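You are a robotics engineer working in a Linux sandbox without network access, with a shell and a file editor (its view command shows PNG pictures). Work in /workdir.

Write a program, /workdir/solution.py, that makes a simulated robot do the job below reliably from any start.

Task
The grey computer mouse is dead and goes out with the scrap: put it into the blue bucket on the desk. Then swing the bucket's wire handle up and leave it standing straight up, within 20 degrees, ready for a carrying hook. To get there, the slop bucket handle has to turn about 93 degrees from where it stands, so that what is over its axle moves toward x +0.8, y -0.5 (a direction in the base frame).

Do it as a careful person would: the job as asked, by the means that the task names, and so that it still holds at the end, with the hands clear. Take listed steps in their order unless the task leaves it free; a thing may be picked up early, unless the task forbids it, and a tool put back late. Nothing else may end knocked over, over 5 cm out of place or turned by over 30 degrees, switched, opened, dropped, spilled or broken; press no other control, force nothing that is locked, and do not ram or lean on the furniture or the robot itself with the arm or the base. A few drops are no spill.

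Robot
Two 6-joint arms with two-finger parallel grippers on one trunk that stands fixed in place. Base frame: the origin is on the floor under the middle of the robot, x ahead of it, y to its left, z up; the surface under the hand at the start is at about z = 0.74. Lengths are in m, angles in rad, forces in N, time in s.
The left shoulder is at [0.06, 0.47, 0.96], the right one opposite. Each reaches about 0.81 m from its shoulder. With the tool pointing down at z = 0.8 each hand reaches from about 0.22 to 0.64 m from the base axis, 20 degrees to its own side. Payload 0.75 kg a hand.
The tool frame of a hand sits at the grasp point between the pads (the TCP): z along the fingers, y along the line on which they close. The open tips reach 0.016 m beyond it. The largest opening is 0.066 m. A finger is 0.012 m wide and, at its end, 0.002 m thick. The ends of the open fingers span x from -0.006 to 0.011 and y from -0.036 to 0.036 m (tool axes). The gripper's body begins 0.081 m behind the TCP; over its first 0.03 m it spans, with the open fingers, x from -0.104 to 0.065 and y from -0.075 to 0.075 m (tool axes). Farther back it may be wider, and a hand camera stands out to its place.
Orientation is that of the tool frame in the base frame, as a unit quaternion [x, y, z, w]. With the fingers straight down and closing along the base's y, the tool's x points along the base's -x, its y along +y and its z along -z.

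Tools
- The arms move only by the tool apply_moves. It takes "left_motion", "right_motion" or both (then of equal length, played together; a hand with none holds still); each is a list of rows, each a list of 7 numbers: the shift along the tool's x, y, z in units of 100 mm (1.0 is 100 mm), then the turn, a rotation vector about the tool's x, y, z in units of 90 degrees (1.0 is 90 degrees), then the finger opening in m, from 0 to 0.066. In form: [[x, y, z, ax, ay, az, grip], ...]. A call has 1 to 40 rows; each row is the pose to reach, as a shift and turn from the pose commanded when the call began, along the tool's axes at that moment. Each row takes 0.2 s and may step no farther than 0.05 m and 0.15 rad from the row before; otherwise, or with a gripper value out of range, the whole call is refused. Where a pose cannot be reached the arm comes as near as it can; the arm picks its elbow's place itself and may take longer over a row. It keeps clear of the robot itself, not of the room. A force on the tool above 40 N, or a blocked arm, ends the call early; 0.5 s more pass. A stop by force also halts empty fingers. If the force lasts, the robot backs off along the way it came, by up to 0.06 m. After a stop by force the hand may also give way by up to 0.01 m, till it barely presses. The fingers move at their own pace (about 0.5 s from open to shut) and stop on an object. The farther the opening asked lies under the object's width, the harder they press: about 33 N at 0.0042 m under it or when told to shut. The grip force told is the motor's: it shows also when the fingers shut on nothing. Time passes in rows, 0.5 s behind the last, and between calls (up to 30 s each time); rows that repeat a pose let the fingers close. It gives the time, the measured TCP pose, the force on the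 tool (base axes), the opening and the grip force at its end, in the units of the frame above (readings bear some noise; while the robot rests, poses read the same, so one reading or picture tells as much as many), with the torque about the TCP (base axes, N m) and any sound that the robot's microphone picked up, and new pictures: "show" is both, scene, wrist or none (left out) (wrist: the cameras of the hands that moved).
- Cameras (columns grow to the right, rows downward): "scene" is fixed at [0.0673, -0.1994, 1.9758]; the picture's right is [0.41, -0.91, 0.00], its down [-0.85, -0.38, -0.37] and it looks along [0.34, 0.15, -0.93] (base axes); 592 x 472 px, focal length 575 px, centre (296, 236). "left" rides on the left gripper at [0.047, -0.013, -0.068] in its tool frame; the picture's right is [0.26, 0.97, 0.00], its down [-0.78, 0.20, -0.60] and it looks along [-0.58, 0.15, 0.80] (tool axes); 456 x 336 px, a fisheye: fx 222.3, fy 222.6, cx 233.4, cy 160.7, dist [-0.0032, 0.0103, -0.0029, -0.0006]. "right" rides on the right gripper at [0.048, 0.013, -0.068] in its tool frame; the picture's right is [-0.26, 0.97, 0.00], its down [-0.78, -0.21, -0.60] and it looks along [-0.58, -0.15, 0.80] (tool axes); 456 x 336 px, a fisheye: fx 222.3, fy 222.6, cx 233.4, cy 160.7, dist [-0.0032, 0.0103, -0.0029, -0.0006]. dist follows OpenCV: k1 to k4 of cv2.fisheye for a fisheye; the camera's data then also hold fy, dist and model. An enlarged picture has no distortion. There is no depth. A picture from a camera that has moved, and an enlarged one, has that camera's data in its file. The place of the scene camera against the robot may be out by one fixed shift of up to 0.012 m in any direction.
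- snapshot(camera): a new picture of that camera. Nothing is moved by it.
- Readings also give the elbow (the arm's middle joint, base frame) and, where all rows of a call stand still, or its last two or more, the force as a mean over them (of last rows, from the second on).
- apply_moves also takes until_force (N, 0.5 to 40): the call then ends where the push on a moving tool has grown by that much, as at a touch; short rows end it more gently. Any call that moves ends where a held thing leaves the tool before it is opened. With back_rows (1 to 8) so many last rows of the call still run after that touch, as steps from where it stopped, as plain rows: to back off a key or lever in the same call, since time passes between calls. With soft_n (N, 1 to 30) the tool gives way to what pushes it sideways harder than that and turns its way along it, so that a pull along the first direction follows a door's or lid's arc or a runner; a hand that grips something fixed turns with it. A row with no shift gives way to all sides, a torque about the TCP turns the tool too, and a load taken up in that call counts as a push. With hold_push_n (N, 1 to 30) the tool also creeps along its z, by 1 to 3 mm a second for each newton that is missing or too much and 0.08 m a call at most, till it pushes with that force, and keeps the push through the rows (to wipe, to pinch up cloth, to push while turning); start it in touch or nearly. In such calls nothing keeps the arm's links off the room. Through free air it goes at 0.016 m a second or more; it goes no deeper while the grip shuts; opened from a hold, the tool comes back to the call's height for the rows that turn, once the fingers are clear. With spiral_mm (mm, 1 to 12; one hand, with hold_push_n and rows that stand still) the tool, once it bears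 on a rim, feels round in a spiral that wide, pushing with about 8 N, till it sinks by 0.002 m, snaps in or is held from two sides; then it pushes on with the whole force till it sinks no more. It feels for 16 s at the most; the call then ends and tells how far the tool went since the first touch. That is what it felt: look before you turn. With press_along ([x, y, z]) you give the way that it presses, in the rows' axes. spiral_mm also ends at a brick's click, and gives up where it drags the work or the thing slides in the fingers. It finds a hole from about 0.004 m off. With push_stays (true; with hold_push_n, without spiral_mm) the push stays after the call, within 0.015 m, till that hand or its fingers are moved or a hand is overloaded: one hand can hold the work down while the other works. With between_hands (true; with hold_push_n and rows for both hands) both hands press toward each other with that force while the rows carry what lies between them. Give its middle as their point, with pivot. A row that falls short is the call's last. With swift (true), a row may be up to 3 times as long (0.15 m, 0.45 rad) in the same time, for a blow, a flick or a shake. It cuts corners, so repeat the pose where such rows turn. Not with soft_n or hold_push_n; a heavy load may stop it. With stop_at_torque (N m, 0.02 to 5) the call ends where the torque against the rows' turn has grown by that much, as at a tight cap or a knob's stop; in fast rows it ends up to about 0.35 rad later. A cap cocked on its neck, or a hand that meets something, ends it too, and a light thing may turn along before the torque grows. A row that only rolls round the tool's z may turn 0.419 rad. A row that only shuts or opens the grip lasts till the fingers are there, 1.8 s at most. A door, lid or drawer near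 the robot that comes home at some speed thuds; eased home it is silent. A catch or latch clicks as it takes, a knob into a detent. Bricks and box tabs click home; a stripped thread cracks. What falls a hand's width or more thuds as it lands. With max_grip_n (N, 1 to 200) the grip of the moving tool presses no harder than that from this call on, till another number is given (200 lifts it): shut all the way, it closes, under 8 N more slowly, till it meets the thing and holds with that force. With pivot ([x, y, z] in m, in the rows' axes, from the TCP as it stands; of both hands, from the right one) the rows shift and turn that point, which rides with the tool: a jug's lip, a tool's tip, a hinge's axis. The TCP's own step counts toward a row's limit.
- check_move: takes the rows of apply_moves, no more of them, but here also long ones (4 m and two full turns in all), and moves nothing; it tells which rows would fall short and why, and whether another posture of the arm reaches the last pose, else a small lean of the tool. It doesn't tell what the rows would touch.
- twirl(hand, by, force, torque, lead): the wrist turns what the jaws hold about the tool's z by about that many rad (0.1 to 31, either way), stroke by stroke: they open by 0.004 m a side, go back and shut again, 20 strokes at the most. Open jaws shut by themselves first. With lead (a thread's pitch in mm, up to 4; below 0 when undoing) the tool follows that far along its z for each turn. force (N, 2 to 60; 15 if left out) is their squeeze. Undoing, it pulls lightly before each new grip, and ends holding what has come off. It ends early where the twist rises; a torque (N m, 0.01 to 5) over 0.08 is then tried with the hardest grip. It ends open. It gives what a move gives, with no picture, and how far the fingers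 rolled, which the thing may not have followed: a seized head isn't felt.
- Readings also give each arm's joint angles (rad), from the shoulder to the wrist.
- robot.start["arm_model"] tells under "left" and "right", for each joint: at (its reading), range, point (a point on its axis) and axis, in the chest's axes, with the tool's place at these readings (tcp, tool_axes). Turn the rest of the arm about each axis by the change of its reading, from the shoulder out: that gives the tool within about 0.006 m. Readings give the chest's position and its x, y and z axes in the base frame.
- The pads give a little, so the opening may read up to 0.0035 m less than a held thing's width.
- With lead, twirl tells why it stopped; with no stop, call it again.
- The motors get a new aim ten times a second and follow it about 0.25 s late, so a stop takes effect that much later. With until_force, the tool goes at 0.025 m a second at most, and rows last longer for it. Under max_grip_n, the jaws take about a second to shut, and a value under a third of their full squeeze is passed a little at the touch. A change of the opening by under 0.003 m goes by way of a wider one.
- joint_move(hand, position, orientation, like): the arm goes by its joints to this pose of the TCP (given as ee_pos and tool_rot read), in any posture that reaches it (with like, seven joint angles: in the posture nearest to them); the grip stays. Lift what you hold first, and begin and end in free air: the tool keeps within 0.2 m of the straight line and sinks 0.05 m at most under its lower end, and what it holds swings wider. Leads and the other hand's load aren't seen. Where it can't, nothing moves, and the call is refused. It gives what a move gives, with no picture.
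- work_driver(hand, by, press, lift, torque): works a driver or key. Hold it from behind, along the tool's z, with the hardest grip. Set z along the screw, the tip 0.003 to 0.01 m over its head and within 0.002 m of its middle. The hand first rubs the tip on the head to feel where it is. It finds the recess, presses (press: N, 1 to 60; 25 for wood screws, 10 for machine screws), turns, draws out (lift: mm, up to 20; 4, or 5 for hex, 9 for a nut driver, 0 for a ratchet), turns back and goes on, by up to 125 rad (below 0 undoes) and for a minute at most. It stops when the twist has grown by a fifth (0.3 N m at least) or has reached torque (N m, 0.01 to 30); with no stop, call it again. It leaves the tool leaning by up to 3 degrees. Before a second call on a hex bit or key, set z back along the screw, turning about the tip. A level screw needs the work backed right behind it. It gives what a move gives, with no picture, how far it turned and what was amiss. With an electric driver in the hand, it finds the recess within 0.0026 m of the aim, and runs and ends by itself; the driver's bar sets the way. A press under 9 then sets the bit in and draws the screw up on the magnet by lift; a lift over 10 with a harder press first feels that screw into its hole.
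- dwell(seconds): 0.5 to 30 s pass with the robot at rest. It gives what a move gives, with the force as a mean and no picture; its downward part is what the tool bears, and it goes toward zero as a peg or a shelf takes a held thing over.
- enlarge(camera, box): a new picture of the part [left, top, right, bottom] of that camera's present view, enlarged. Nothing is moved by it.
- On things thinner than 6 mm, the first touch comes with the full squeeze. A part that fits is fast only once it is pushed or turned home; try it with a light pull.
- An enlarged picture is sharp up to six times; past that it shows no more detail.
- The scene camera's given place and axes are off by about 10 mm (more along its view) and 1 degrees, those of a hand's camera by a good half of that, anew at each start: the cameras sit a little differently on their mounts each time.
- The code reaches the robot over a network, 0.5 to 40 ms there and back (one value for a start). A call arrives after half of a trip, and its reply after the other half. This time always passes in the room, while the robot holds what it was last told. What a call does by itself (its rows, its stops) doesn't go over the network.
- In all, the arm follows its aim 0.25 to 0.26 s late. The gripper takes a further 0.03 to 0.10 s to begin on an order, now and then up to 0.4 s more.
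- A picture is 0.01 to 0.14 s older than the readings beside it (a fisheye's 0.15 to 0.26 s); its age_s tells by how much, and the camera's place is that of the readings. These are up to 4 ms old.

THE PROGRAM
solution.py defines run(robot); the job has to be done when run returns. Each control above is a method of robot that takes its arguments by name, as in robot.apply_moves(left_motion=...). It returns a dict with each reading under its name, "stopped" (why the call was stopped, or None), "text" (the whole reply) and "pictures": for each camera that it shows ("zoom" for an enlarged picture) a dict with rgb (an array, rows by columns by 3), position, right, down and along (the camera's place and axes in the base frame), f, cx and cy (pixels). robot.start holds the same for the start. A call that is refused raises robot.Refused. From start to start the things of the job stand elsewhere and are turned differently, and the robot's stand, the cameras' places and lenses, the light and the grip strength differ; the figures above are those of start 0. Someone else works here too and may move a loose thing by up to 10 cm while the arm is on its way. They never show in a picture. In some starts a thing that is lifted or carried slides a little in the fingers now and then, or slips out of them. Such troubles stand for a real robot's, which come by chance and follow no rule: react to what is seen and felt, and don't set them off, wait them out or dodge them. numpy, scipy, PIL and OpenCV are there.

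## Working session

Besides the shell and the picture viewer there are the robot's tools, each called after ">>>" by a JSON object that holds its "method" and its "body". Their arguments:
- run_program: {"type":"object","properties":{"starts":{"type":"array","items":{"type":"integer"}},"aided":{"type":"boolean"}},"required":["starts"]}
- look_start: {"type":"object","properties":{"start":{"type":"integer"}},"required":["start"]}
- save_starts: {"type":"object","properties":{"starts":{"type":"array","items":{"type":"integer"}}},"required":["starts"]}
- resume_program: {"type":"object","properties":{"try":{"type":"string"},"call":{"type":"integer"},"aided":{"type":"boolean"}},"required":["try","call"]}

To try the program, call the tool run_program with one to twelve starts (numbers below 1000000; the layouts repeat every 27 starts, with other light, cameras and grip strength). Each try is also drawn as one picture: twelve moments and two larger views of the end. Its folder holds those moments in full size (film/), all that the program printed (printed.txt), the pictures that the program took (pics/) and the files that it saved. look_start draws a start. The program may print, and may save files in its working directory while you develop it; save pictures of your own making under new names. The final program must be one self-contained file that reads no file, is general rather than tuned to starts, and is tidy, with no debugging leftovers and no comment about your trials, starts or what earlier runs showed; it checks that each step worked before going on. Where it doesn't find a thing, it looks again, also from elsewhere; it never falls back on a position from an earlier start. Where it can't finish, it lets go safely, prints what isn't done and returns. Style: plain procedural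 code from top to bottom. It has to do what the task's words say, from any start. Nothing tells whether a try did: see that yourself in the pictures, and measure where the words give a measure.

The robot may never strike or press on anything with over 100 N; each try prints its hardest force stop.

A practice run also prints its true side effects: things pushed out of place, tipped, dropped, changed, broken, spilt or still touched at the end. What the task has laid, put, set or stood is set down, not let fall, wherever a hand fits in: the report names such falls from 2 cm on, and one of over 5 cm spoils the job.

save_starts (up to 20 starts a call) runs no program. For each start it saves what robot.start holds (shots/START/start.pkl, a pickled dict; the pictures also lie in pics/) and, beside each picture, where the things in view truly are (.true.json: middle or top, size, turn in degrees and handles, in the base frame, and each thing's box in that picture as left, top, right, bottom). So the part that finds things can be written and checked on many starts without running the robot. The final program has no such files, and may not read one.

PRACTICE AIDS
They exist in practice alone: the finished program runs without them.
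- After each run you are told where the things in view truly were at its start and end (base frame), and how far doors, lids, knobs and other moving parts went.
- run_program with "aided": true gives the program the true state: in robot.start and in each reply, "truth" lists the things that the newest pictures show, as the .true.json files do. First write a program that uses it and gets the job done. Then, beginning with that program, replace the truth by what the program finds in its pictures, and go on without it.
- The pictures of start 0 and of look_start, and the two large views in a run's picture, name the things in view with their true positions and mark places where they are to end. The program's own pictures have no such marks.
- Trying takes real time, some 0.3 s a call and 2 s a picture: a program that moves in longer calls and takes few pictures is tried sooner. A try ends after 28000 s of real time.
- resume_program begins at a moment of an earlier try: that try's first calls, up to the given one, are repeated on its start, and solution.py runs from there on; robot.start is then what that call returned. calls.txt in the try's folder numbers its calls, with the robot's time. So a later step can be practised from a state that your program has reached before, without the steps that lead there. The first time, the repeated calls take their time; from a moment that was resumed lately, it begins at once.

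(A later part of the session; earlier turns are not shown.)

View /workdir/runs/037_start245/film.png

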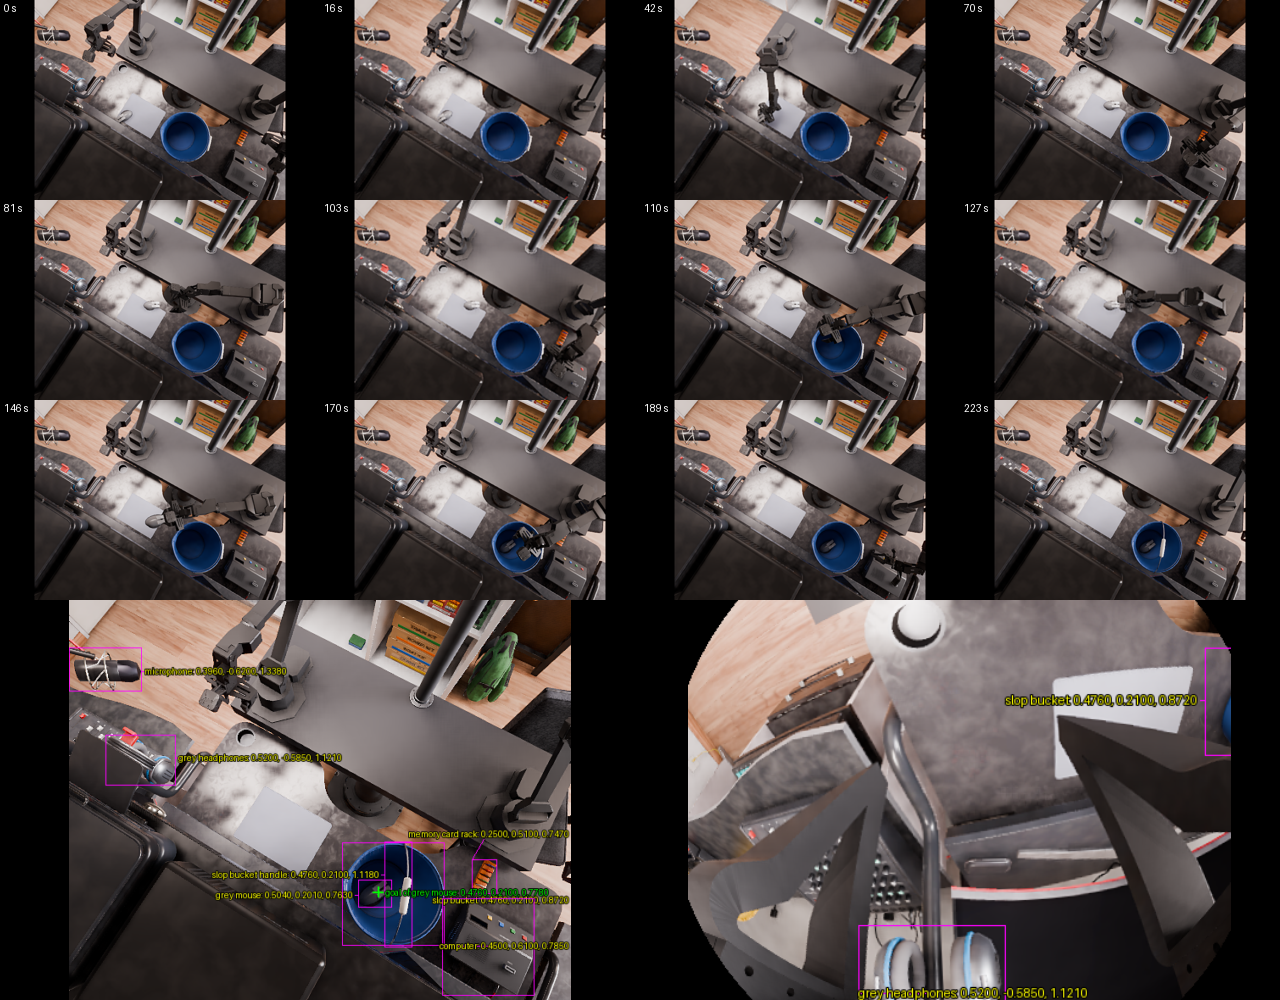

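View /workdir/runs/037_start247/film.png

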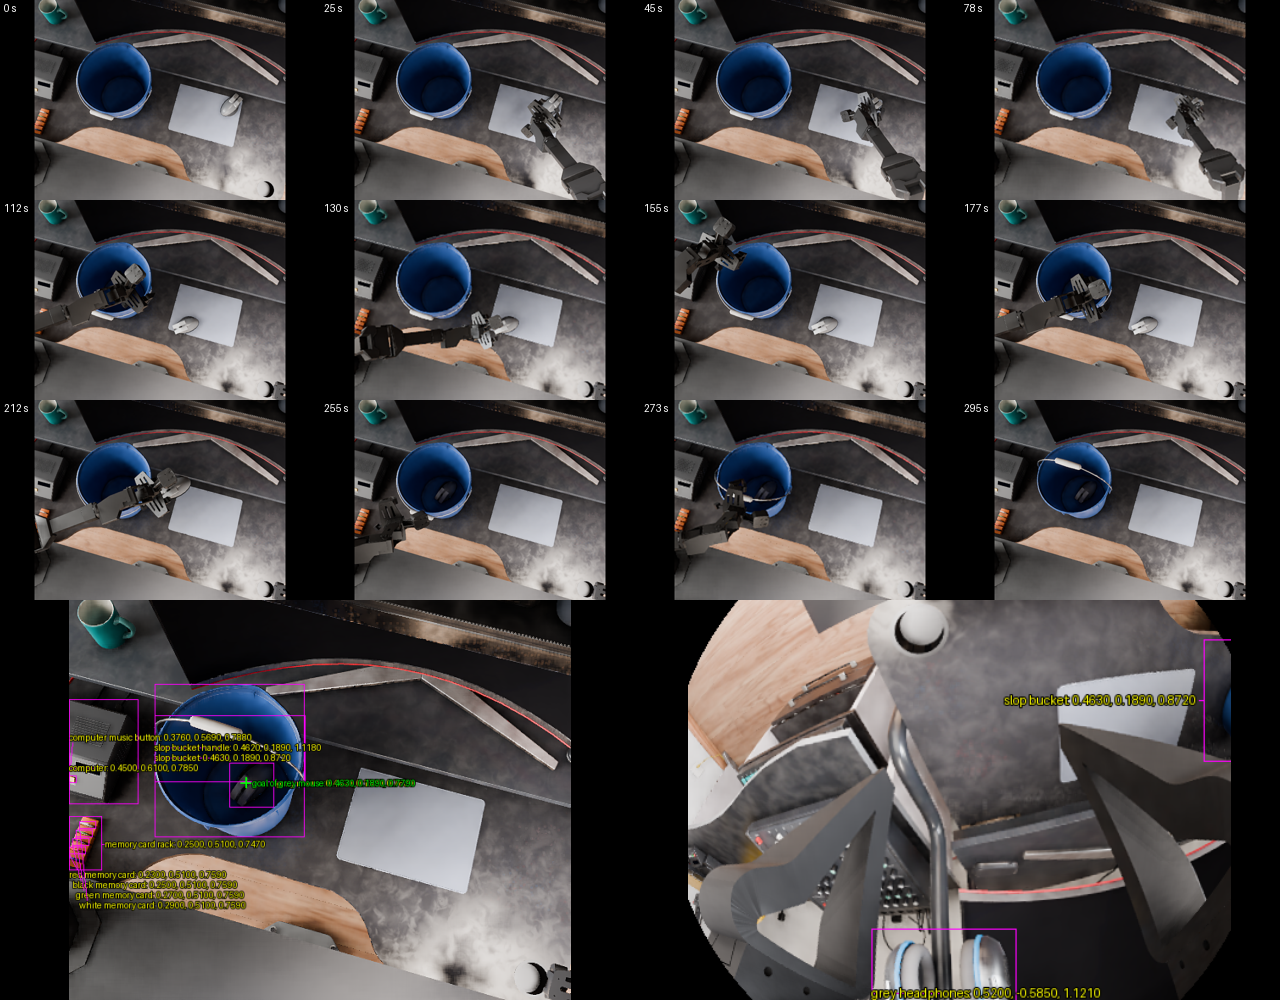

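```bash
cd /workdir; ls runs/037_start245/pics | grep png | tr '\n' ' '; echo; cut -c1-140 runs/037_start245/calls.txt | sed -n 1,110p
```

```text
000_left.png 000_right.png 000_scene.png 002_scene.png 004_scene.png 009_zoom.png 011_zoom.png 013_zoom.png 016_zoom.png 018_zoom.png 022_scene.png 024_zoom.png 026_right.png 028_right.png 032_right.png 035_right.png 047_right.png 052_scene.png 055_scene.png 058_scene.png 061_scene.png 063_scene.png 066_scene.png 069_scene.png 073_zoom.png 075_zoom.png 077_zoom.png 081_scene.png 084_scene.png 087_scene.png 090_scene.png 093_scene.png 096_scene.png 098_zoom.png 100_left.png 102_left.png 106_left.png 109_left.png 114_left.png 118_scene.png 121_scene.png 124_scene.png 127_left.png 135_left.png 139_scene.png 142_scene.png 145_zoom.png 149_scene.png 152_scene.png 154_left.png 157_left.png 162_left.png 165_left.png 168_left.png 172_left.png 175_left.png 179_scene.png 182_zoom.png 
1 1.0 s dwell
2 1.0 s snapshot
3 2.3 s dwell
4 2.3 s snapshot
5 4.9 s apply_moves
6 7.2 s apply_moves
7 8.2 s dwell
8 8.2 s enlarge
9 9.9 s dwell
10 9.9 s enlarge
11 12.8 s dwell
12 12.8 s enlarge
13 15.5 s dwell
14 15.5 s enlarge
15 18.5 s dwell
16 18.5 s enlarge
17 27.0 s apply_moves
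18 28.0 s dwell
19 28.0 s snapshot
20 29.2 s dwell
21 29.3 s enlarge
22 30.4 s dwell
23 30.4 s snapshot
24 32.8 s dwell
25 32.8 s snapshot
26 35.6 s apply_moves
27 36.6 s dwell
28 36.6 s snapshot
29 38.8 s apply_moves
30 39.8 s dwell
31 39.8 s snapshot
32 41.7 s apply_moves
33 43.4 s apply_moves
34 52.0 s apply_moves
35 52.7 s apply_moves
36 54.6 s apply_moves
37 57.0 s apply_moves
38 59.3 s apply_moves
39 60.3 s dwell
40 60.3 s snapshot
41 65.1 s apply_moves
42 68.9 s apply_moves
43 69.9 s dwell
44 69.9 s snapshot
45 72.2 s apply_moves
46 73.2 s dwell
47 73.2 s snapshot
48 75.5 s apply_moves
49 76.5 s dwell
50 76.5 s snapshot
51 78.8 s apply_moves
52 79.8 s dwell
53 79.8 s snapshot
54 81.0 s dwell
55 81.0 s snapshot
56 83.3 s apply_moves
57 84.3 s dwell
58 84.3 s snapshot
59 86.6 s apply_moves
60 87.6 s dwell
61 87.6 s snapshot
62 92.2 s apply_moves
63 93.2 s dwell
64 93.2 s enlarge
65 94.8 s dwell
66 94.8 s enlarge
67 97.9 s dwell
68 97.9 s enlarge
69 102.5 s apply_moves
70 103.5 s dwell
71 103.6 s snapshot
72 105.9 s apply_moves
73 106.9 s dwell
74 106.9 s snapshot
75 109.2 s apply_moves
76 110.2 s dwell
77 110.2 s snapshot
78 112.5 s apply_moves
79 113.5 s dwell
80 113.5 s snapshot
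81 116.1 s apply_moves
82 117.1 s dwell
83 117.1 s snapshot
84 119.2 s apply_moves
85 120.2 s dwell
86 120.2 s snapshot
87 121.4 s dwell
88 121.4 s enlarge
89 122.5 s dwell
90 122.5 s snapshot
91 125.0 s dwell
92 125.0 s snapshot
93 127.4 s apply_moves
94 128.4 s dwell
95 128.4 s snapshot
96 130.5 s apply_moves
97 131.5 s dwell
98 131.5 s snapshot
99 133.3 s apply_moves
100 135.1 s apply_moves
101 136.1 s dwell
102 136.1 s snapshot
103 141.2 s apply_moves
104 142.2 s dwell
105 142.2 s snapshot
106 145.2 s apply_moves
107 146.2 s dwell
108 146.2 s snapshot
109 148.9 s apply_moves
110 149.9 s dwell
```

```bash
cd /workdir && python - <<'E'
from PIL import Image
n=['052','055','058','061','063','066']
ims=[Image.open(f'runs/037_start245/pics/{k}_scene.png').convert('RGB') for k in n]
w,h=ims[0].size
o=Image.new('RGB',(3*w,2*h))
for i,m in enumerate(ims): o.paste(m,((i%3)*w,(i//3)*h))
o.save('dev/v245.png')
E
```

```text
(no output)
```

View /workdir/dev/v245.png

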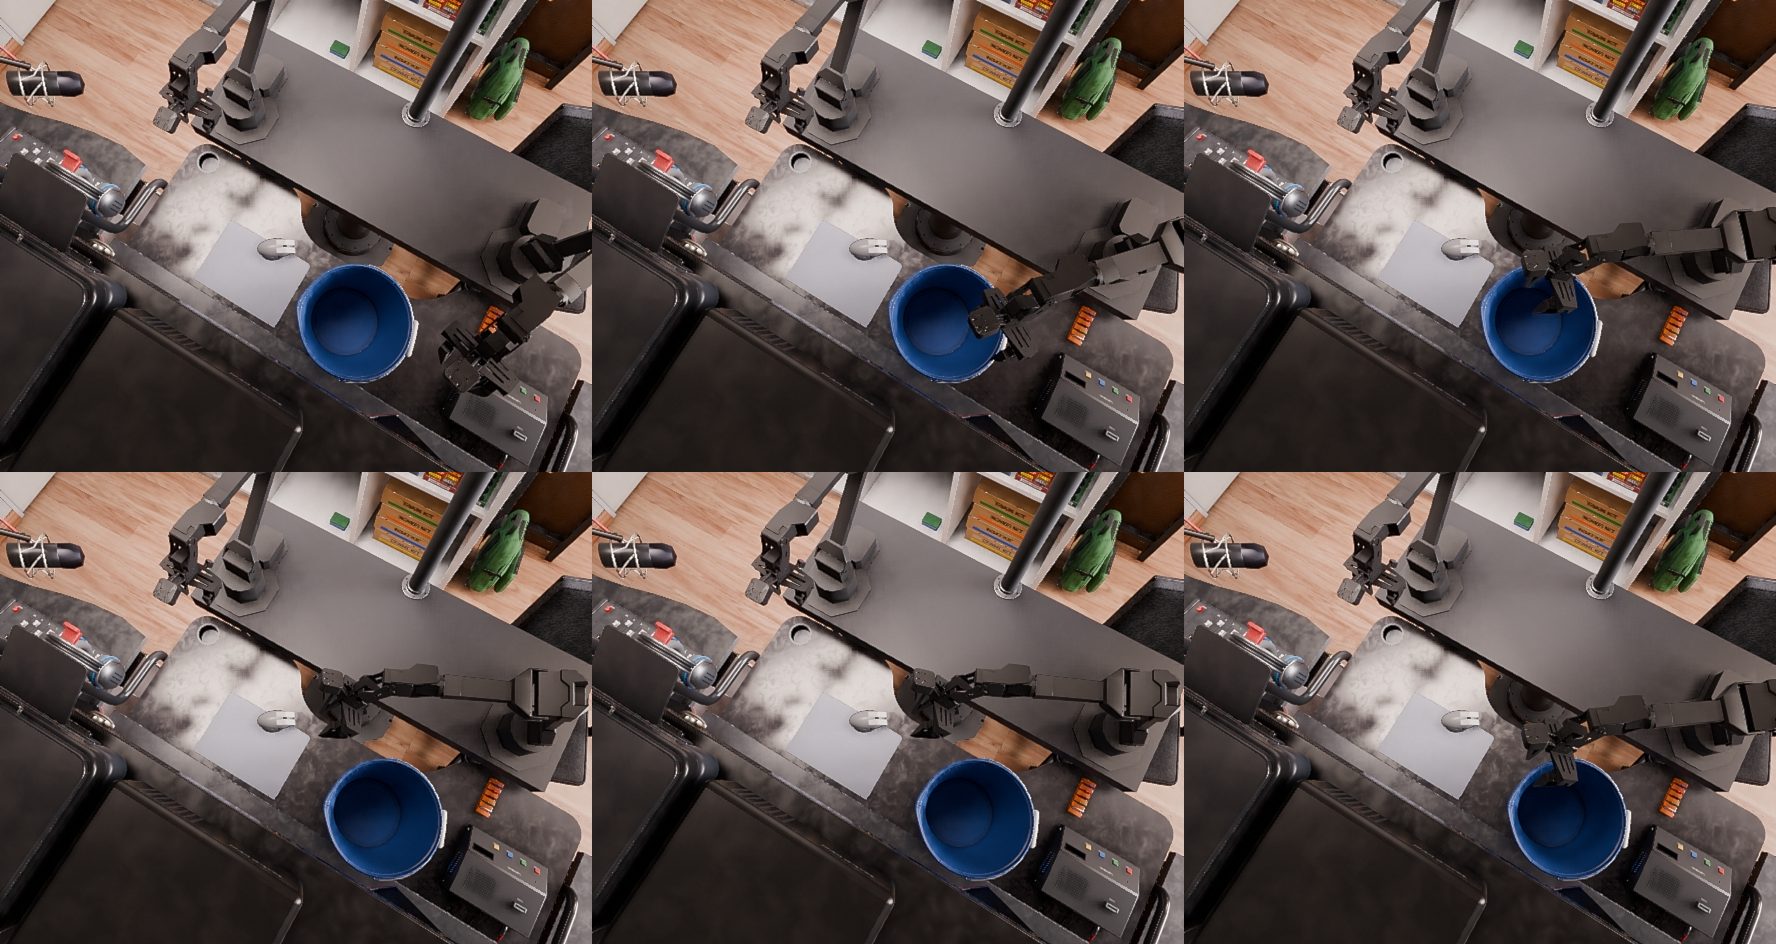

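>>> {"method": "run_program", "body": {"starts": [252,253,254,255,256,257,258,259]}}

```text
start 252: the program ran to its end; ended at 343 s after 201 calls; force stops 0; side effects: none; picture: runs/038_start252/film.png
truly, at the start (base frame, m): grey mouse middle [0.51, -0.33, 0.762], turned -118.0 degrees; slop bucket middle [0.433, 0.125, 0.872], turned -18.0 degrees; slop bucket handle middle [0.392, -0.001, 0.978], turned to 93.0 degrees (shut 93.0, open -93.0); grey headphones middle [0.52, -0.585, 1.121], turned -90.0 degrees; computer music button middle [0.376, 0.569, 0.788], slid to -0.0 (shut 0.0, open 0.003); blue memory card middle [0.21, 0.51, 0.759], turned -90.0 degrees; memory card rack middle [0.25, 0.51, 0.747], turned -90.0 degrees; computer middle [0.45, 0.61, 0.785], turned -90.0 degrees
truly, at the end (base frame, m): grey mouse middle [0.349, -0.167, 0.766], turned 83.0 degrees; slop bucket middle [0.433, 0.125, 0.872], turned -18.0 degrees; slop bucket handle middle [0.392, -0.001, 0.978], turned to 93.0 degrees (shut 93.0, open -93.0); grey headphones middle [0.52, -0.585, 1.121], turned -90.0 degrees; computer music button middle [0.376, 0.569, 0.788], slid to -0.0 (shut 0.0, open 0.003); computer backup button middle [0.376, 0.611, 0.788], slid to -0.0 (shut 0.0, open 0.003); white memory card middle [0.29, 0.51, 0.759], turned -90.0 degrees; computer write button middle [0.376, 0.653, 0.788], slid to -0.0 (shut 0.0, open 0.003); memory card rack middle [0.25, 0.51, 0.747], turned -90.0 degrees; computer power button middle [0.376, 0.695, 0.788], slid to -0.0 (shut 0.0, open 0.003); mouse mat middle [0.443, -0.228, 0.741], turned 180.0 degrees; computer middle [0.45, 0.61, 0.785], turned -90.0 degrees
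truly, parts that move: slop bucket handle turns from 93 (shut) to -93 (open) degrees: 93 at the start, 93 to 93 on the way, 93 at the end; computer music button slides from 0 (shut) to 3 (open) mm: -0 at the start, -0 to -0 on the way, -0 at the end; channel one send knob turns from 0 (shut) to 240 (open) degrees: -0 at the start, -0 to -0 on the way, -0 at the end; microphone turns from 0 (shut) to 80 (open) degrees: 0 at the start, 0 to 0 on the way, 0 at the end; curved monitor power switch turns from 0 (shut) to 24 (open) degrees: 24 at the start, 24 to 24 on the way, 24 at the end; computer backup button slides from 0 (shut) to 3 (open) mm: -0 at the start, -0 to -0 on the way, -0 at the end; computer write button slides from 0 (shut) to 3 (open) mm: -0 at the start, -0 to -0 on the way, -0 at the end; computer power button slides from 0 (shut) to 3 (open) mm: -0 at the start, -0 to -0 on the way, -0 at the end
The mouse has slipped from the fingers.
Not done: put the mouse into the bucket and stand the handle up (the mouse is not to be seen).

start 253: the program ran to its end; ended at 183 s after 130 calls; force stops 0; side effects: none; picture: runs/038_start253/film.png
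truly, at the start (base frame, m): grey mouse middle [0.51, -0.111, 0.762], turned -118.0 degrees; slop bucket middle [0.444, 0.285, 0.872], turned -180.0 degrees; slop bucket handle middle [0.443, 0.418, 0.978], turned to 93.0 degrees (shut 93.0, open -93.0); grey headphones middle [0.52, -0.585, 1.121], turned -90.0 degrees
truly, at the end (base frame, m): grey mouse middle [0.474, 0.274, 0.763], turned 85.0 degrees; slop bucket middle [0.445, 0.284, 0.872], turned -180.0 degrees; slop bucket handle middle [0.445, 0.289, 1.118], turned to 2.1 degrees (shut 93.0, open -93.0); grey headphones middle [0.52, -0.585, 1.121], turned -90.0 degrees; blue memory card middle [0.21, 0.51, 0.759], turned -90.0 degrees; red memory card middle [0.23, 0.51, 0.759], turned -90.0 degrees; black memory card middle [0.25, 0.51, 0.759], turned -90.0 degrees; computer music button middle [0.376, 0.569, 0.788], slid to -0.0 (shut 0.0, open 0.003); green memory card middle [0.27, 0.51, 0.759], turned -90.0 degrees; computer backup button middle [0.376, 0.611, 0.788], slid to -0.0 (shut 0.0, open 0.003); white memory card middle [0.29, 0.51, 0.759], turned -90.0 degrees; memory card rack middle [0.25, 0.51, 0.747], turned -90.0 degrees; computer middle [0.45, 0.61, 0.785], turned -90.0 degrees
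truly, parts that move: slop bucket handle turns from 93 (shut) to -93 (open) degrees: 93 at the start, 2.1 to 93 on the way, 2.1 at the end; computer music button slides from 0 (shut) to 3 (open) mm: -0 at the start, -0 to -0 on the way, -0 at the end; computer backup button slides from 0 (shut) to 3 (open) mm: -0 at the start, -0 to -0 on the way, -0 at the end; curved monitor power switch turns from 0 (shut) to 24 (open) degrees: 24 at the start, 24 to 24 on the way, 24 at the end; microphone turns from 0 (shut) to 80 (open) degrees: 0 at the start, 0 to 0 on the way, 0 at the end
The mouse has slipped from the fingers.
The mouse lies in the bucket and the handle stands upright.

start 254: the program ran to its end; ended at 240 s after 171 calls; force stops 0; side effects: none; picture: runs/038_start254/film.png
truly, at the start (base frame, m): grey mouse middle [0.547, -0.402, 0.762], turned -118.0 degrees; slop bucket middle [0.463, 0.089, 0.872], turned -67.0 degrees; slop bucket handle middle [0.341, 0.038, 0.978], turned to 93.0 degrees (shut 93.0, open -93.0); grey headphones middle [0.52, -0.685, 1.121], turned -90.0 degrees; computer music button middle [0.376, 0.469, 0.788], slid to -0.0 (shut 0.0, open 0.003); computer backup button middle [0.376, 0.511, 0.788], slid to -0.0 (shut 0.0, open 0.003); computer write button middle [0.376, 0.553, 0.788], slid to -0.0 (shut 0.0, open 0.003); inkjet scanner output flap middle [0.573, -0.502, 1.446], turned to -0.0 degrees (shut 0.0, open 62.0); computer power button middle [0.376, 0.595, 0.788], slid to -0.0 (shut 0.0, open 0.003); blue memory card middle [0.21, 0.41, 0.759], turned -90.0 degrees; computer middle [0.45, 0.51, 0.785], turned -90.0 degrees; memory card rack middle [0.25, 0.41, 0.747], turned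 -90.0 degrees
truly, at the end (base frame, m): grey mouse middle [0.48, 0.113, 0.763], turned 139.0 degrees; slop bucket middle [0.464, 0.089, 0.872], turned -67.0 degrees; slop bucket handle middle [0.463, 0.088, 1.118], turned to 0.5 degrees (shut 93.0, open -93.0); grey headphones middle [0.52, -0.685, 1.121], turned -90.0 degrees; microphone middle [0.396, -0.72, 1.338], turned to 0.0 degrees (shut 0.0, open 80.0); memory card rack middle [0.25, 0.41, 0.747], turned -90.0 degrees; mouse mat middle [0.48, -0.3, 0.741], turned 180.0 degrees; computer middle [0.45, 0.51, 0.785], turned -90.0 degrees
truly, parts that move: slop bucket handle turns from 93 (shut) to -93 (open) degrees: 93 at the start, 0.5 to 93 on the way, 0.5 at the end; computer music button slides from 0 (shut) to 3 (open) mm: -0 at the start, -0 to -0 on the way, -0 at the end; computer backup button slides from 0 (shut) to 3 (open) mm: -0 at the start, -0 to -0 on the way, -0 at the end; computer write button slides from 0 (shut) to 3 (open) mm: -0 at the start, -0 to -0 on the way, -0 at the end; inkjet scanner output flap turns from 0 (shut) to 62 (open) degrees: -0 at the start, -0 to -0 on the way, -0 at the end; computer power button slides from 0 (shut) to 3 (open) mm: -0 at the start, -0 to -0 on the way, -0 at the end; curved monitor power switch turns from 0 (shut) to 24 (open) degrees: 24 at the start, 24 to 24 on the way, 24 at the end; microphone turns from 0 (shut) to 80 (open) degrees: 0 at the start, 0 to 0 on the way, 0 at the end
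The mouse has slipped from the fingers.
The mouse lies in the bucket and the handle stands upright.

start 255: the program ran to its end; ended at 137 s after 102 calls; force stops 0; side effects: none; picture: runs/038_start255/film.png
truly, at the start (base frame, m): grey mouse middle [0.46, 0.032, 0.762], turned -118.0 degrees; slop bucket middle [0.413, 0.466, 0.872], turned -174.0 degrees; slop bucket handle middle [0.398, 0.598, 0.978], turned to 93.0 degrees (shut 93.0, open -93.0); grey headphones middle [0.47, -0.435, 1.121], turned -90.0 degrees; channel one fader middle [0.442, -0.605, 0.802], slid to -0.0 (shut 0.0, open 0.055); channel two fader middle [0.442, -0.635, 0.802], slid to -0.0 (shut 0.0, open 0.055); channel one pan knob middle [0.53, -0.605, 0.822], turned to 120.0 degrees (shut 0.0, open 240.0); channel two pan knob middle [0.53, -0.635, 0.822], turned to 120.0 degrees (shut 0.0, open 240.0); channel one send knob middle [0.572, -0.605, 0.83], turned to -0.0 degrees (shut 0.0, open 240.0); channel three pan knob middle [0.53, -0.665, 0.822], turned to 120.0 degrees (shut 0.0, open 240.0); channel two send knob middle [0.572, -0.635, 0.83], turned to -0.0 degrees (shut 0.0, open 240.0); channel four pan knob middle [0.53, -0.695, 0.822], turned to 120.0 degrees (shut 0.0, open 240.0); channel three send knob middle [0.572, -0.665, 0.83], turned to -0.0 degrees (shut 0.0, open 240.0); channel one bass knob middle [0.614, -0.605, 0.838], turned to 120.0 degrees (shut 0.0, open 240.0); channel two bass knob middle [0.614, -0.635, 0.838], turned to 120.0 degrees (shut 0.0, open 240.0); channel four send knob middle [0.572, -0.695, 0.83], turned to -0.0 degrees (shut 0.0, open 240.0)
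truly, at the end (base frame, m): grey mouse middle [0.423, 0.466, 0.763], turned -55.0 degrees; slop bucket middle [0.413, 0.466, 0.872], turned -173.0 degrees; slop bucket handle middle [0.413, 0.469, 1.118], turned to 1.3 degrees (shut 93.0, open -93.0); grey headphones middle [0.47, -0.435, 1.121], turned -90.0 degrees; channel one fader middle [0.442, -0.605, 0.802], slid to -0.0 (shut 0.0, open 0.055); channel two fader middle [0.442, -0.635, 0.802], slid to -0.0 (shut 0.0, open 0.055); channel three fader middle [0.458, -0.665, 0.805], slid to 0.017 (shut 0.0, open 0.055); channel one pan knob middle [0.53, -0.605, 0.822], turned to 120.0 degrees (shut 0.0, open 240.0); white memory card middle [0.24, 0.66, 0.759], turned -90.0 degrees; computer music button middle [0.326, 0.719, 0.788], slid to -0.0 (shut 0.0, open 0.003); channel two pan knob middle [0.53, -0.635, 0.822], turned to 120.0 degrees (shut 0.0, open 240.0); channel four fader middle [0.478, -0.695, 0.809], slid to 0.0374 (shut 0.0, open 0.055); memory card rack middle [0.2, 0.66, 0.747], turned -90.0 degrees; channel five fader middle [0.455, -0.725, 0.805], slid to 0.0137 (shut 0.0, open 0.055); channel three pan knob middle [0.53, -0.665, 0.822], turned to 120.0 degrees (shut 0.0, open 240.0); computer backup button middle [0.326, 0.761, 0.788], slid to -0.0 (shut 0.0, open 0.003)
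truly, parts that move: slop bucket handle turns from 93 (shut) to -93 (open) degrees: 93 at the start, 1.3 to 93 on the way, 1.3 at the end; channel one fader slides from 0 (shut) to 55 (open) mm: -0 at the start, -0 to -0 on the way, -0 at the end; channel two fader slides from 0 (shut) to 55 (open) mm: -0 at the start, -0 to -0 on the way, -0 at the end; channel one pan knob turns from 0 (shut) to 240 (open) degrees: 120 at the start, 120 to 120 on the way, 120 at the end; channel two pan knob turns from 0 (shut) to 240 (open) degrees: 120 at the start, 120 to 120 on the way, 120 at the end; channel one send knob turns from 0 (shut) to 240 (open) degrees: -0 at the start, -0 to -0 on the way, -0 at the end; channel three pan knob turns from 0 (shut) to 240 (open) degrees: 120 at the start, 120 to 120 on the way, 120 at the end; channel two send knob turns from 0 (shut) to 240 (open) degrees: -0 at the start, -0 to -0 on the way, -0 at the end
The mouse lies in the bucket and the handle stands upright.

start 256: the program ran to its end; ended at 302 s after 209 calls; force stops 0; side effects: none; picture: runs/038_start256/film.png
truly, at the start (base frame, m): grey mouse middle [0.537, -0.402, 0.762], turned -118.0 degrees; slop bucket middle [0.461, 0.122, 0.872], turned 139.0 degrees; slop bucket handle middle [0.548, 0.222, 0.978], turned to 93.0 degrees (shut 93.0, open -93.0); grey headphones middle [0.52, -0.685, 1.121], turned -90.0 degrees; computer music button middle [0.376, 0.469, 0.788], slid to -0.0 (shut 0.0, open 0.003); computer backup button middle [0.376, 0.511, 0.788], slid to -0.0 (shut 0.0, open 0.003); computer write button middle [0.376, 0.553, 0.788], slid to -0.0 (shut 0.0, open 0.003); computer power button middle [0.376, 0.595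, 0.788], slid to -0.0 (shut 0.0, open 0.003); red memory card middle [0.23, 0.41, 0.759], turned -90.0 degrees; blue memory card middle [0.21, 0.41, 0.759], turned -90.0 degrees; computer middle [0.45, 0.51, 0.785], turned -90.0 degrees; memory card rack middle [0.25, 0.41, 0.747], turned -90.0 degrees
truly, at the end (base frame, m): grey mouse middle [0.479, 0.125, 0.763], turned 102.0 degrees; slop bucket middle [0.461, 0.121, 0.872], turned 139.0 degrees; slop bucket handle middle [0.461, 0.122, 1.118], turned to 0.2 degrees (shut 93.0, open -93.0); grey headphones middle [0.52, -0.685, 1.121], turned -90.0 degrees; computer write button middle [0.376, 0.553, 0.788], slid to -0.0 (shut 0.0, open 0.003); computer power button middle [0.376, 0.595, 0.788], slid to -0.0 (shut 0.0, open 0.003); computer backup button middle [0.376, 0.511, 0.788], slid to -0.0 (shut 0.0, open 0.003); computer music button middle [0.376, 0.469, 0.788], slid to -0.0 (shut 0.0, open 0.003); blue memory card middle [0.21, 0.41, 0.759], turned -90.0 degrees; red memory card middle [0.23, 0.41, 0.759], turned -90.0 degrees; mouse mat middle [0.47, -0.3, 0.741], turned -180.0 degrees; microphone middle [0.396, -0.72, 1.338], turned to 0.0 degrees (shut 0.0, open 80.0); memory card rack middle [0.25, 0.41, 0.747], turned -90.0 degrees; computer middle [0.45, 0.51, 0.785], turned -90.0 degrees
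truly, parts that move: slop bucket handle turns from 93 (shut) to -93 (open) degrees: 93 at the start, 0.2 to 93 on the way, 0.2 at the end; computer music button slides from 0 (shut) to 3 (open) mm: -0 at the start, -0 to -0 on the way, -0 at the end; computer backup button slides from 0 (shut) to 3 (open) mm: -0 at the start, -0 to -0 on the way, -0 at the end; computer write button slides from 0 (shut) to 3 (open) mm: -0 at the start, -0 to -0 on the way, -0 at the end; computer power button slides from 0 (shut) to 3 (open) mm: -0 at the start, -0 to -0 on the way, -0 at the end; curved monitor power switch turns from 0 (shut) to 24 (open) degrees: 24 at the start, 24 to 24 on the way, 24 at the end; microphone turns from 0 (shut) to 80 (open) degrees: 0 at the start, 0 to 0 on the way, 0 at the end
The mouse lies in the bucket and the handle stands upright.

start 257: the program ran to its end; ended at 192 s after 133 calls; force stops 0; side effects: none; picture: runs/038_start257/film.png
truly, at the start (base frame, m): grey mouse middle [0.486, -0.202, 0.762], turned -118.0 degrees; slop bucket middle [0.441, 0.266, 0.872], turned 39.0 degrees; slop bucket handle middle [0.524, 0.163, 0.978], turned to 93.0 degrees (shut 93.0, open -93.0); grey headphones middle [0.52, -0.485, 1.121], turned -90.0 degrees; red memory card middle [0.23, 0.61, 0.759], turned -90.0 degrees; blue memory card middle [0.21, 0.61, 0.759], turned -90.0 degrees; memory card rack middle [0.25, 0.61, 0.747], turned -90.0 degrees; channel one fader middle [0.492, -0.655, 0.802], slid to -0.0 (shut 0.0, open 0.055); computer backup button middle [0.376, 0.711, 0.788], slid to -0.0 (shut 0.0, open 0.003)
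truly, at the end (base frame, m): grey mouse middle [0.474, 0.26, 0.763], turned 59.0 degrees; slop bucket middle [0.442, 0.271, 0.872], turned 40.0 degrees; slop bucket handle middle [0.444, 0.268, 1.118], turned to 1.5 degrees (shut 93.0, open -93.0); grey headphones middle [0.52, -0.485, 1.121], turned -90.0 degrees; blue memory card middle [0.21, 0.61, 0.759], turned -90.0 degrees; red memory card middle [0.23, 0.61, 0.759], turned -90.0 degrees; black memory card middle [0.25, 0.61, 0.759], turned -90.0 degrees; green memory card middle [0.27, 0.61, 0.759], turned -90.0 degrees; white memory card middle [0.29, 0.61, 0.759], turned -90.0 degrees; memory card rack middle [0.25, 0.61, 0.747], turned -90.0 degrees; computer music button middle [0.376, 0.669, 0.788], slid to -0.0 (shut 0.0, open 0.003); channel one fader middle [0.492, -0.655, 0.802], slid to -0.0 (shut 0.0, open 0.055); computer backup button middle [0.376, 0.711, 0.788], slid to -0.0 (shut 0.0, open 0.003); computer write button middle [0.376, 0.753, 0.788], slid to -0.0 (shut 0.0, open 0.003)
truly, parts that move: slop bucket handle turns from 93 (shut) to -93 (open) degrees: 93 at the start, 1.5 to 93 on the way, 1.5 at the end; channel one fader slides from 0 (shut) to 55 (open) mm: -0 at the start, -0 to -0 on the way, -0 at the end; computer backup button slides from 0 (shut) to 3 (open) mm: -0 at the start, -0 to -0 on the way, -0 at the end; computer write button slides from 0 (shut) to 3 (open) mm: -0 at the start, -0 to -0 on the way, -0 at the end; curved monitor power switch turns from 0 (shut) to 24 (open) degrees: 24 at the start, 24 to 24 on the way, 24 at the end; computer music button slides from 0 (shut) to 3 (open) mm: -0 at the start, -0 to -0 on the way, -0 at the end; channel two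 fader slides from 0 (shut) to 55 (open) mm: -0 at the start, -0 to -0 on the way, -0 at the end; channel three fader slides from 0 (shut) to 55 (open) mm: 17 at the start, 17 to 17 on the way, 17 at the end
The mouse lies in the bucket and the handle stands upright.

start 258: the program ran to its end; ended at 270 s after 191 calls; force stops 0; side effects: none; picture: runs/038_start258/film.png
truly, at the start (base frame, m): grey mouse middle [0.481, -0.302, 0.762], turned -118.0 degrees; slop bucket middle [0.443, 0.152, 0.872], turned -96.0 degrees; slop bucket handle middle [0.311, 0.166, 0.978], turned to 93.0 degrees (shut 93.0, open -93.0); grey headphones middle [0.52, -0.585, 1.121], turned -90.0 degrees; computer music button middle [0.376, 0.569, 0.788], slid to -0.0 (shut 0.0, open 0.003); white memory card middle [0.29, 0.51, 0.759], turned -90.0 degrees; green memory card middle [0.27, 0.51, 0.759], turned -90.0 degrees; black memory card middle [0.25, 0.51, 0.759], turned -90.0 degrees; red memory card middle [0.23, 0.51, 0.759], turned -90.0 degrees; blue memory card middle [0.21, 0.51, 0.759], turned -90.0 degrees; memory card rack middle [0.25, 0.51, 0.747], turned -90.0 degrees; computer middle [0.45, 0.61, 0.785], turned -90.0 degrees
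truly, at the end (base frame, m): grey mouse middle [0.474, 0.079, 0.763], turned 49.0 degrees; slop bucket middle [0.442, 0.093, 0.872], turned -104.0 degrees; slop bucket handle middle [0.445, 0.092, 1.118], turned to -1.4 degrees (shut 93.0, open -93.0); grey headphones middle [0.52, -0.585, 1.121], turned -90.0 degrees; blue memory card middle [0.21, 0.51, 0.759], turned -90.0 degrees; red memory card middle [0.23, 0.51, 0.759], turned -90.0 degrees; black memory card middle [0.25, 0.51, 0.759], turned -90.0 degrees; green memory card middle [0.27, 0.51, 0.759], turned -90.0 degrees; white memory card middle [0.29, 0.51, 0.759], turned -90.0 degrees; memory card rack middle [0.25, 0.51, 0.747], turned -90.0 degrees; computer middle [0.45, 0.61, 0.785], turned -90.0 degrees; mouse mat middle [0.414, -0.2, 0.741], turned 180.0 degrees
truly, parts that move: slop bucket handle turns from 93 (shut) to -93 (open) degrees: 93 at the start, -1.4 to 93 on the way, -1.4 at the end; computer music button slides from 0 (shut) to 3 (open) mm: -0 at the start, -0 to -0 on the way, -0 at the end; channel one fader slides from 0 (shut) to 55 (open) mm: -0 at the start, -0 to -0 on the way, -0 at the end; channel one pan knob turns from 0 (shut) to 240 (open) degrees: 120 at the start, 120 to 120 on the way, 120 at the end; microphone turns from 0 (shut) to 80 (open) degrees: 0 at the start, 0 to 0 on the way, 0 at the end
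The mouse lies in the bucket and the handle stands upright.

start 259: the program ran to its end; ended at 197 s after 136 calls; force stops 0; side effects: none; picture: runs/038_start259/film.png
truly, at the start (base frame, m): grey mouse middle [0.51, -0.335, 0.762], turned -118.0 degrees; slop bucket middle [0.474, 0.119, 0.872], turned 45.0 degrees; slop bucket handle middle [0.567, 0.025, 0.978], turned to 93.0 degrees (shut 93.0, open -93.0); grey headphones middle [0.52, -0.635, 1.121], turned -90.0 degrees; computer music button middle [0.376, 0.519, 0.788], slid to -0.0 (shut 0.0, open 0.003); computer backup button middle [0.376, 0.561, 0.788], slid to -0.0 (shut 0.0, open 0.003); white memory card middle [0.29, 0.46, 0.759], turned -90.0 degrees; green memory card middle [0.27, 0.46, 0.759], turned -90.0 degrees; computer write button middle [0.376, 0.603, 0.788], slid to -0.0 (shut 0.0, open 0.003); black memory card middle [0.25, 0.46, 0.759], turned -90.0 degrees; red memory card middle [0.23, 0.46, 0.759], turned -90.0 degrees; blue memory card middle [0.21, 0.46, 0.759], turned -90.0 degrees; memory card rack middle [0.25, 0.46, 0.747], turned -90.0 degrees; computer power button middle [0.376, 0.645, 0.788], slid to -0.0 (shut 0.0, open 0.003); computer middle [0.45, 0.56, 0.785], turned -90.0 degrees
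truly, at the end (base frame, m): grey mouse middle [0.507, 0.112, 0.763], turned 94.0 degrees; slop bucket middle [0.475, 0.118, 0.872], turned 48.0 degrees; slop bucket handle middle [0.47, 0.122, 1.118], turned to -2.6 degrees (shut 93.0, open -93.0); grey headphones middle [0.52, -0.635, 1.121], turned -90.0 degrees; computer backup button middle [0.376, 0.561, 0.788], slid to -0.0 (shut 0.0, open 0.003); computer write button middle [0.376, 0.603, 0.788], slid to -0.0 (shut 0.0, open 0.003); computer music button middle [0.376, 0.519, 0.788], slid to -0.0 (shut 0.0, open 0.003); blue memory card middle [0.21, 0.46, 0.759], turned -90.0 degrees; red memory card middle [0.23, 0.46, 0.759], turned -90.0 degrees; black memory card middle [0.25, 0.46, 0.759], turned -90.0 degrees; green memory card middle [0.27, 0.46, 0.759], turned -90.0 degrees; white memory card middle [0.29, 0.46, 0.759], turned -90.0 degrees; memory card rack middle [0.25, 0.46, 0.747], turned -90.0 degrees; computer middle [0.45, 0.56, 0.785], turned -90.0 degrees; mouse mat middle [0.443, -0.233, 0.741], turned 180.0 degrees
truly, parts that move: slop bucket handle turns from 93 (shut) to -93 (open) degrees: 93 at the start, -3.4 to 93 on the way, -2.6 at the end; computer music button slides from 0 (shut) to 3 (open) mm: -0 at the start, -0 to -0 on the way, -0 at the end; computer backup button slides from 0 (shut) to 3 (open) mm: -0 at the start, -0 to -0 on the way, -0 at the end; computer write button slides from 0 (shut) to 3 (open) mm: -0 at the start, -0 to -0 on the way, -0 at the end; computer power button slides from 0 (shut) to 3 (open) mm: -0 at the start, -0 to -0 on the way, -0 at the end; curved monitor power switch turns from 0 (shut) to 24 (open) degrees: 24 at the start, 24 to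 24 on the way, 24 at the end
The mouse lies in the bucket and the handle stands upright.
```

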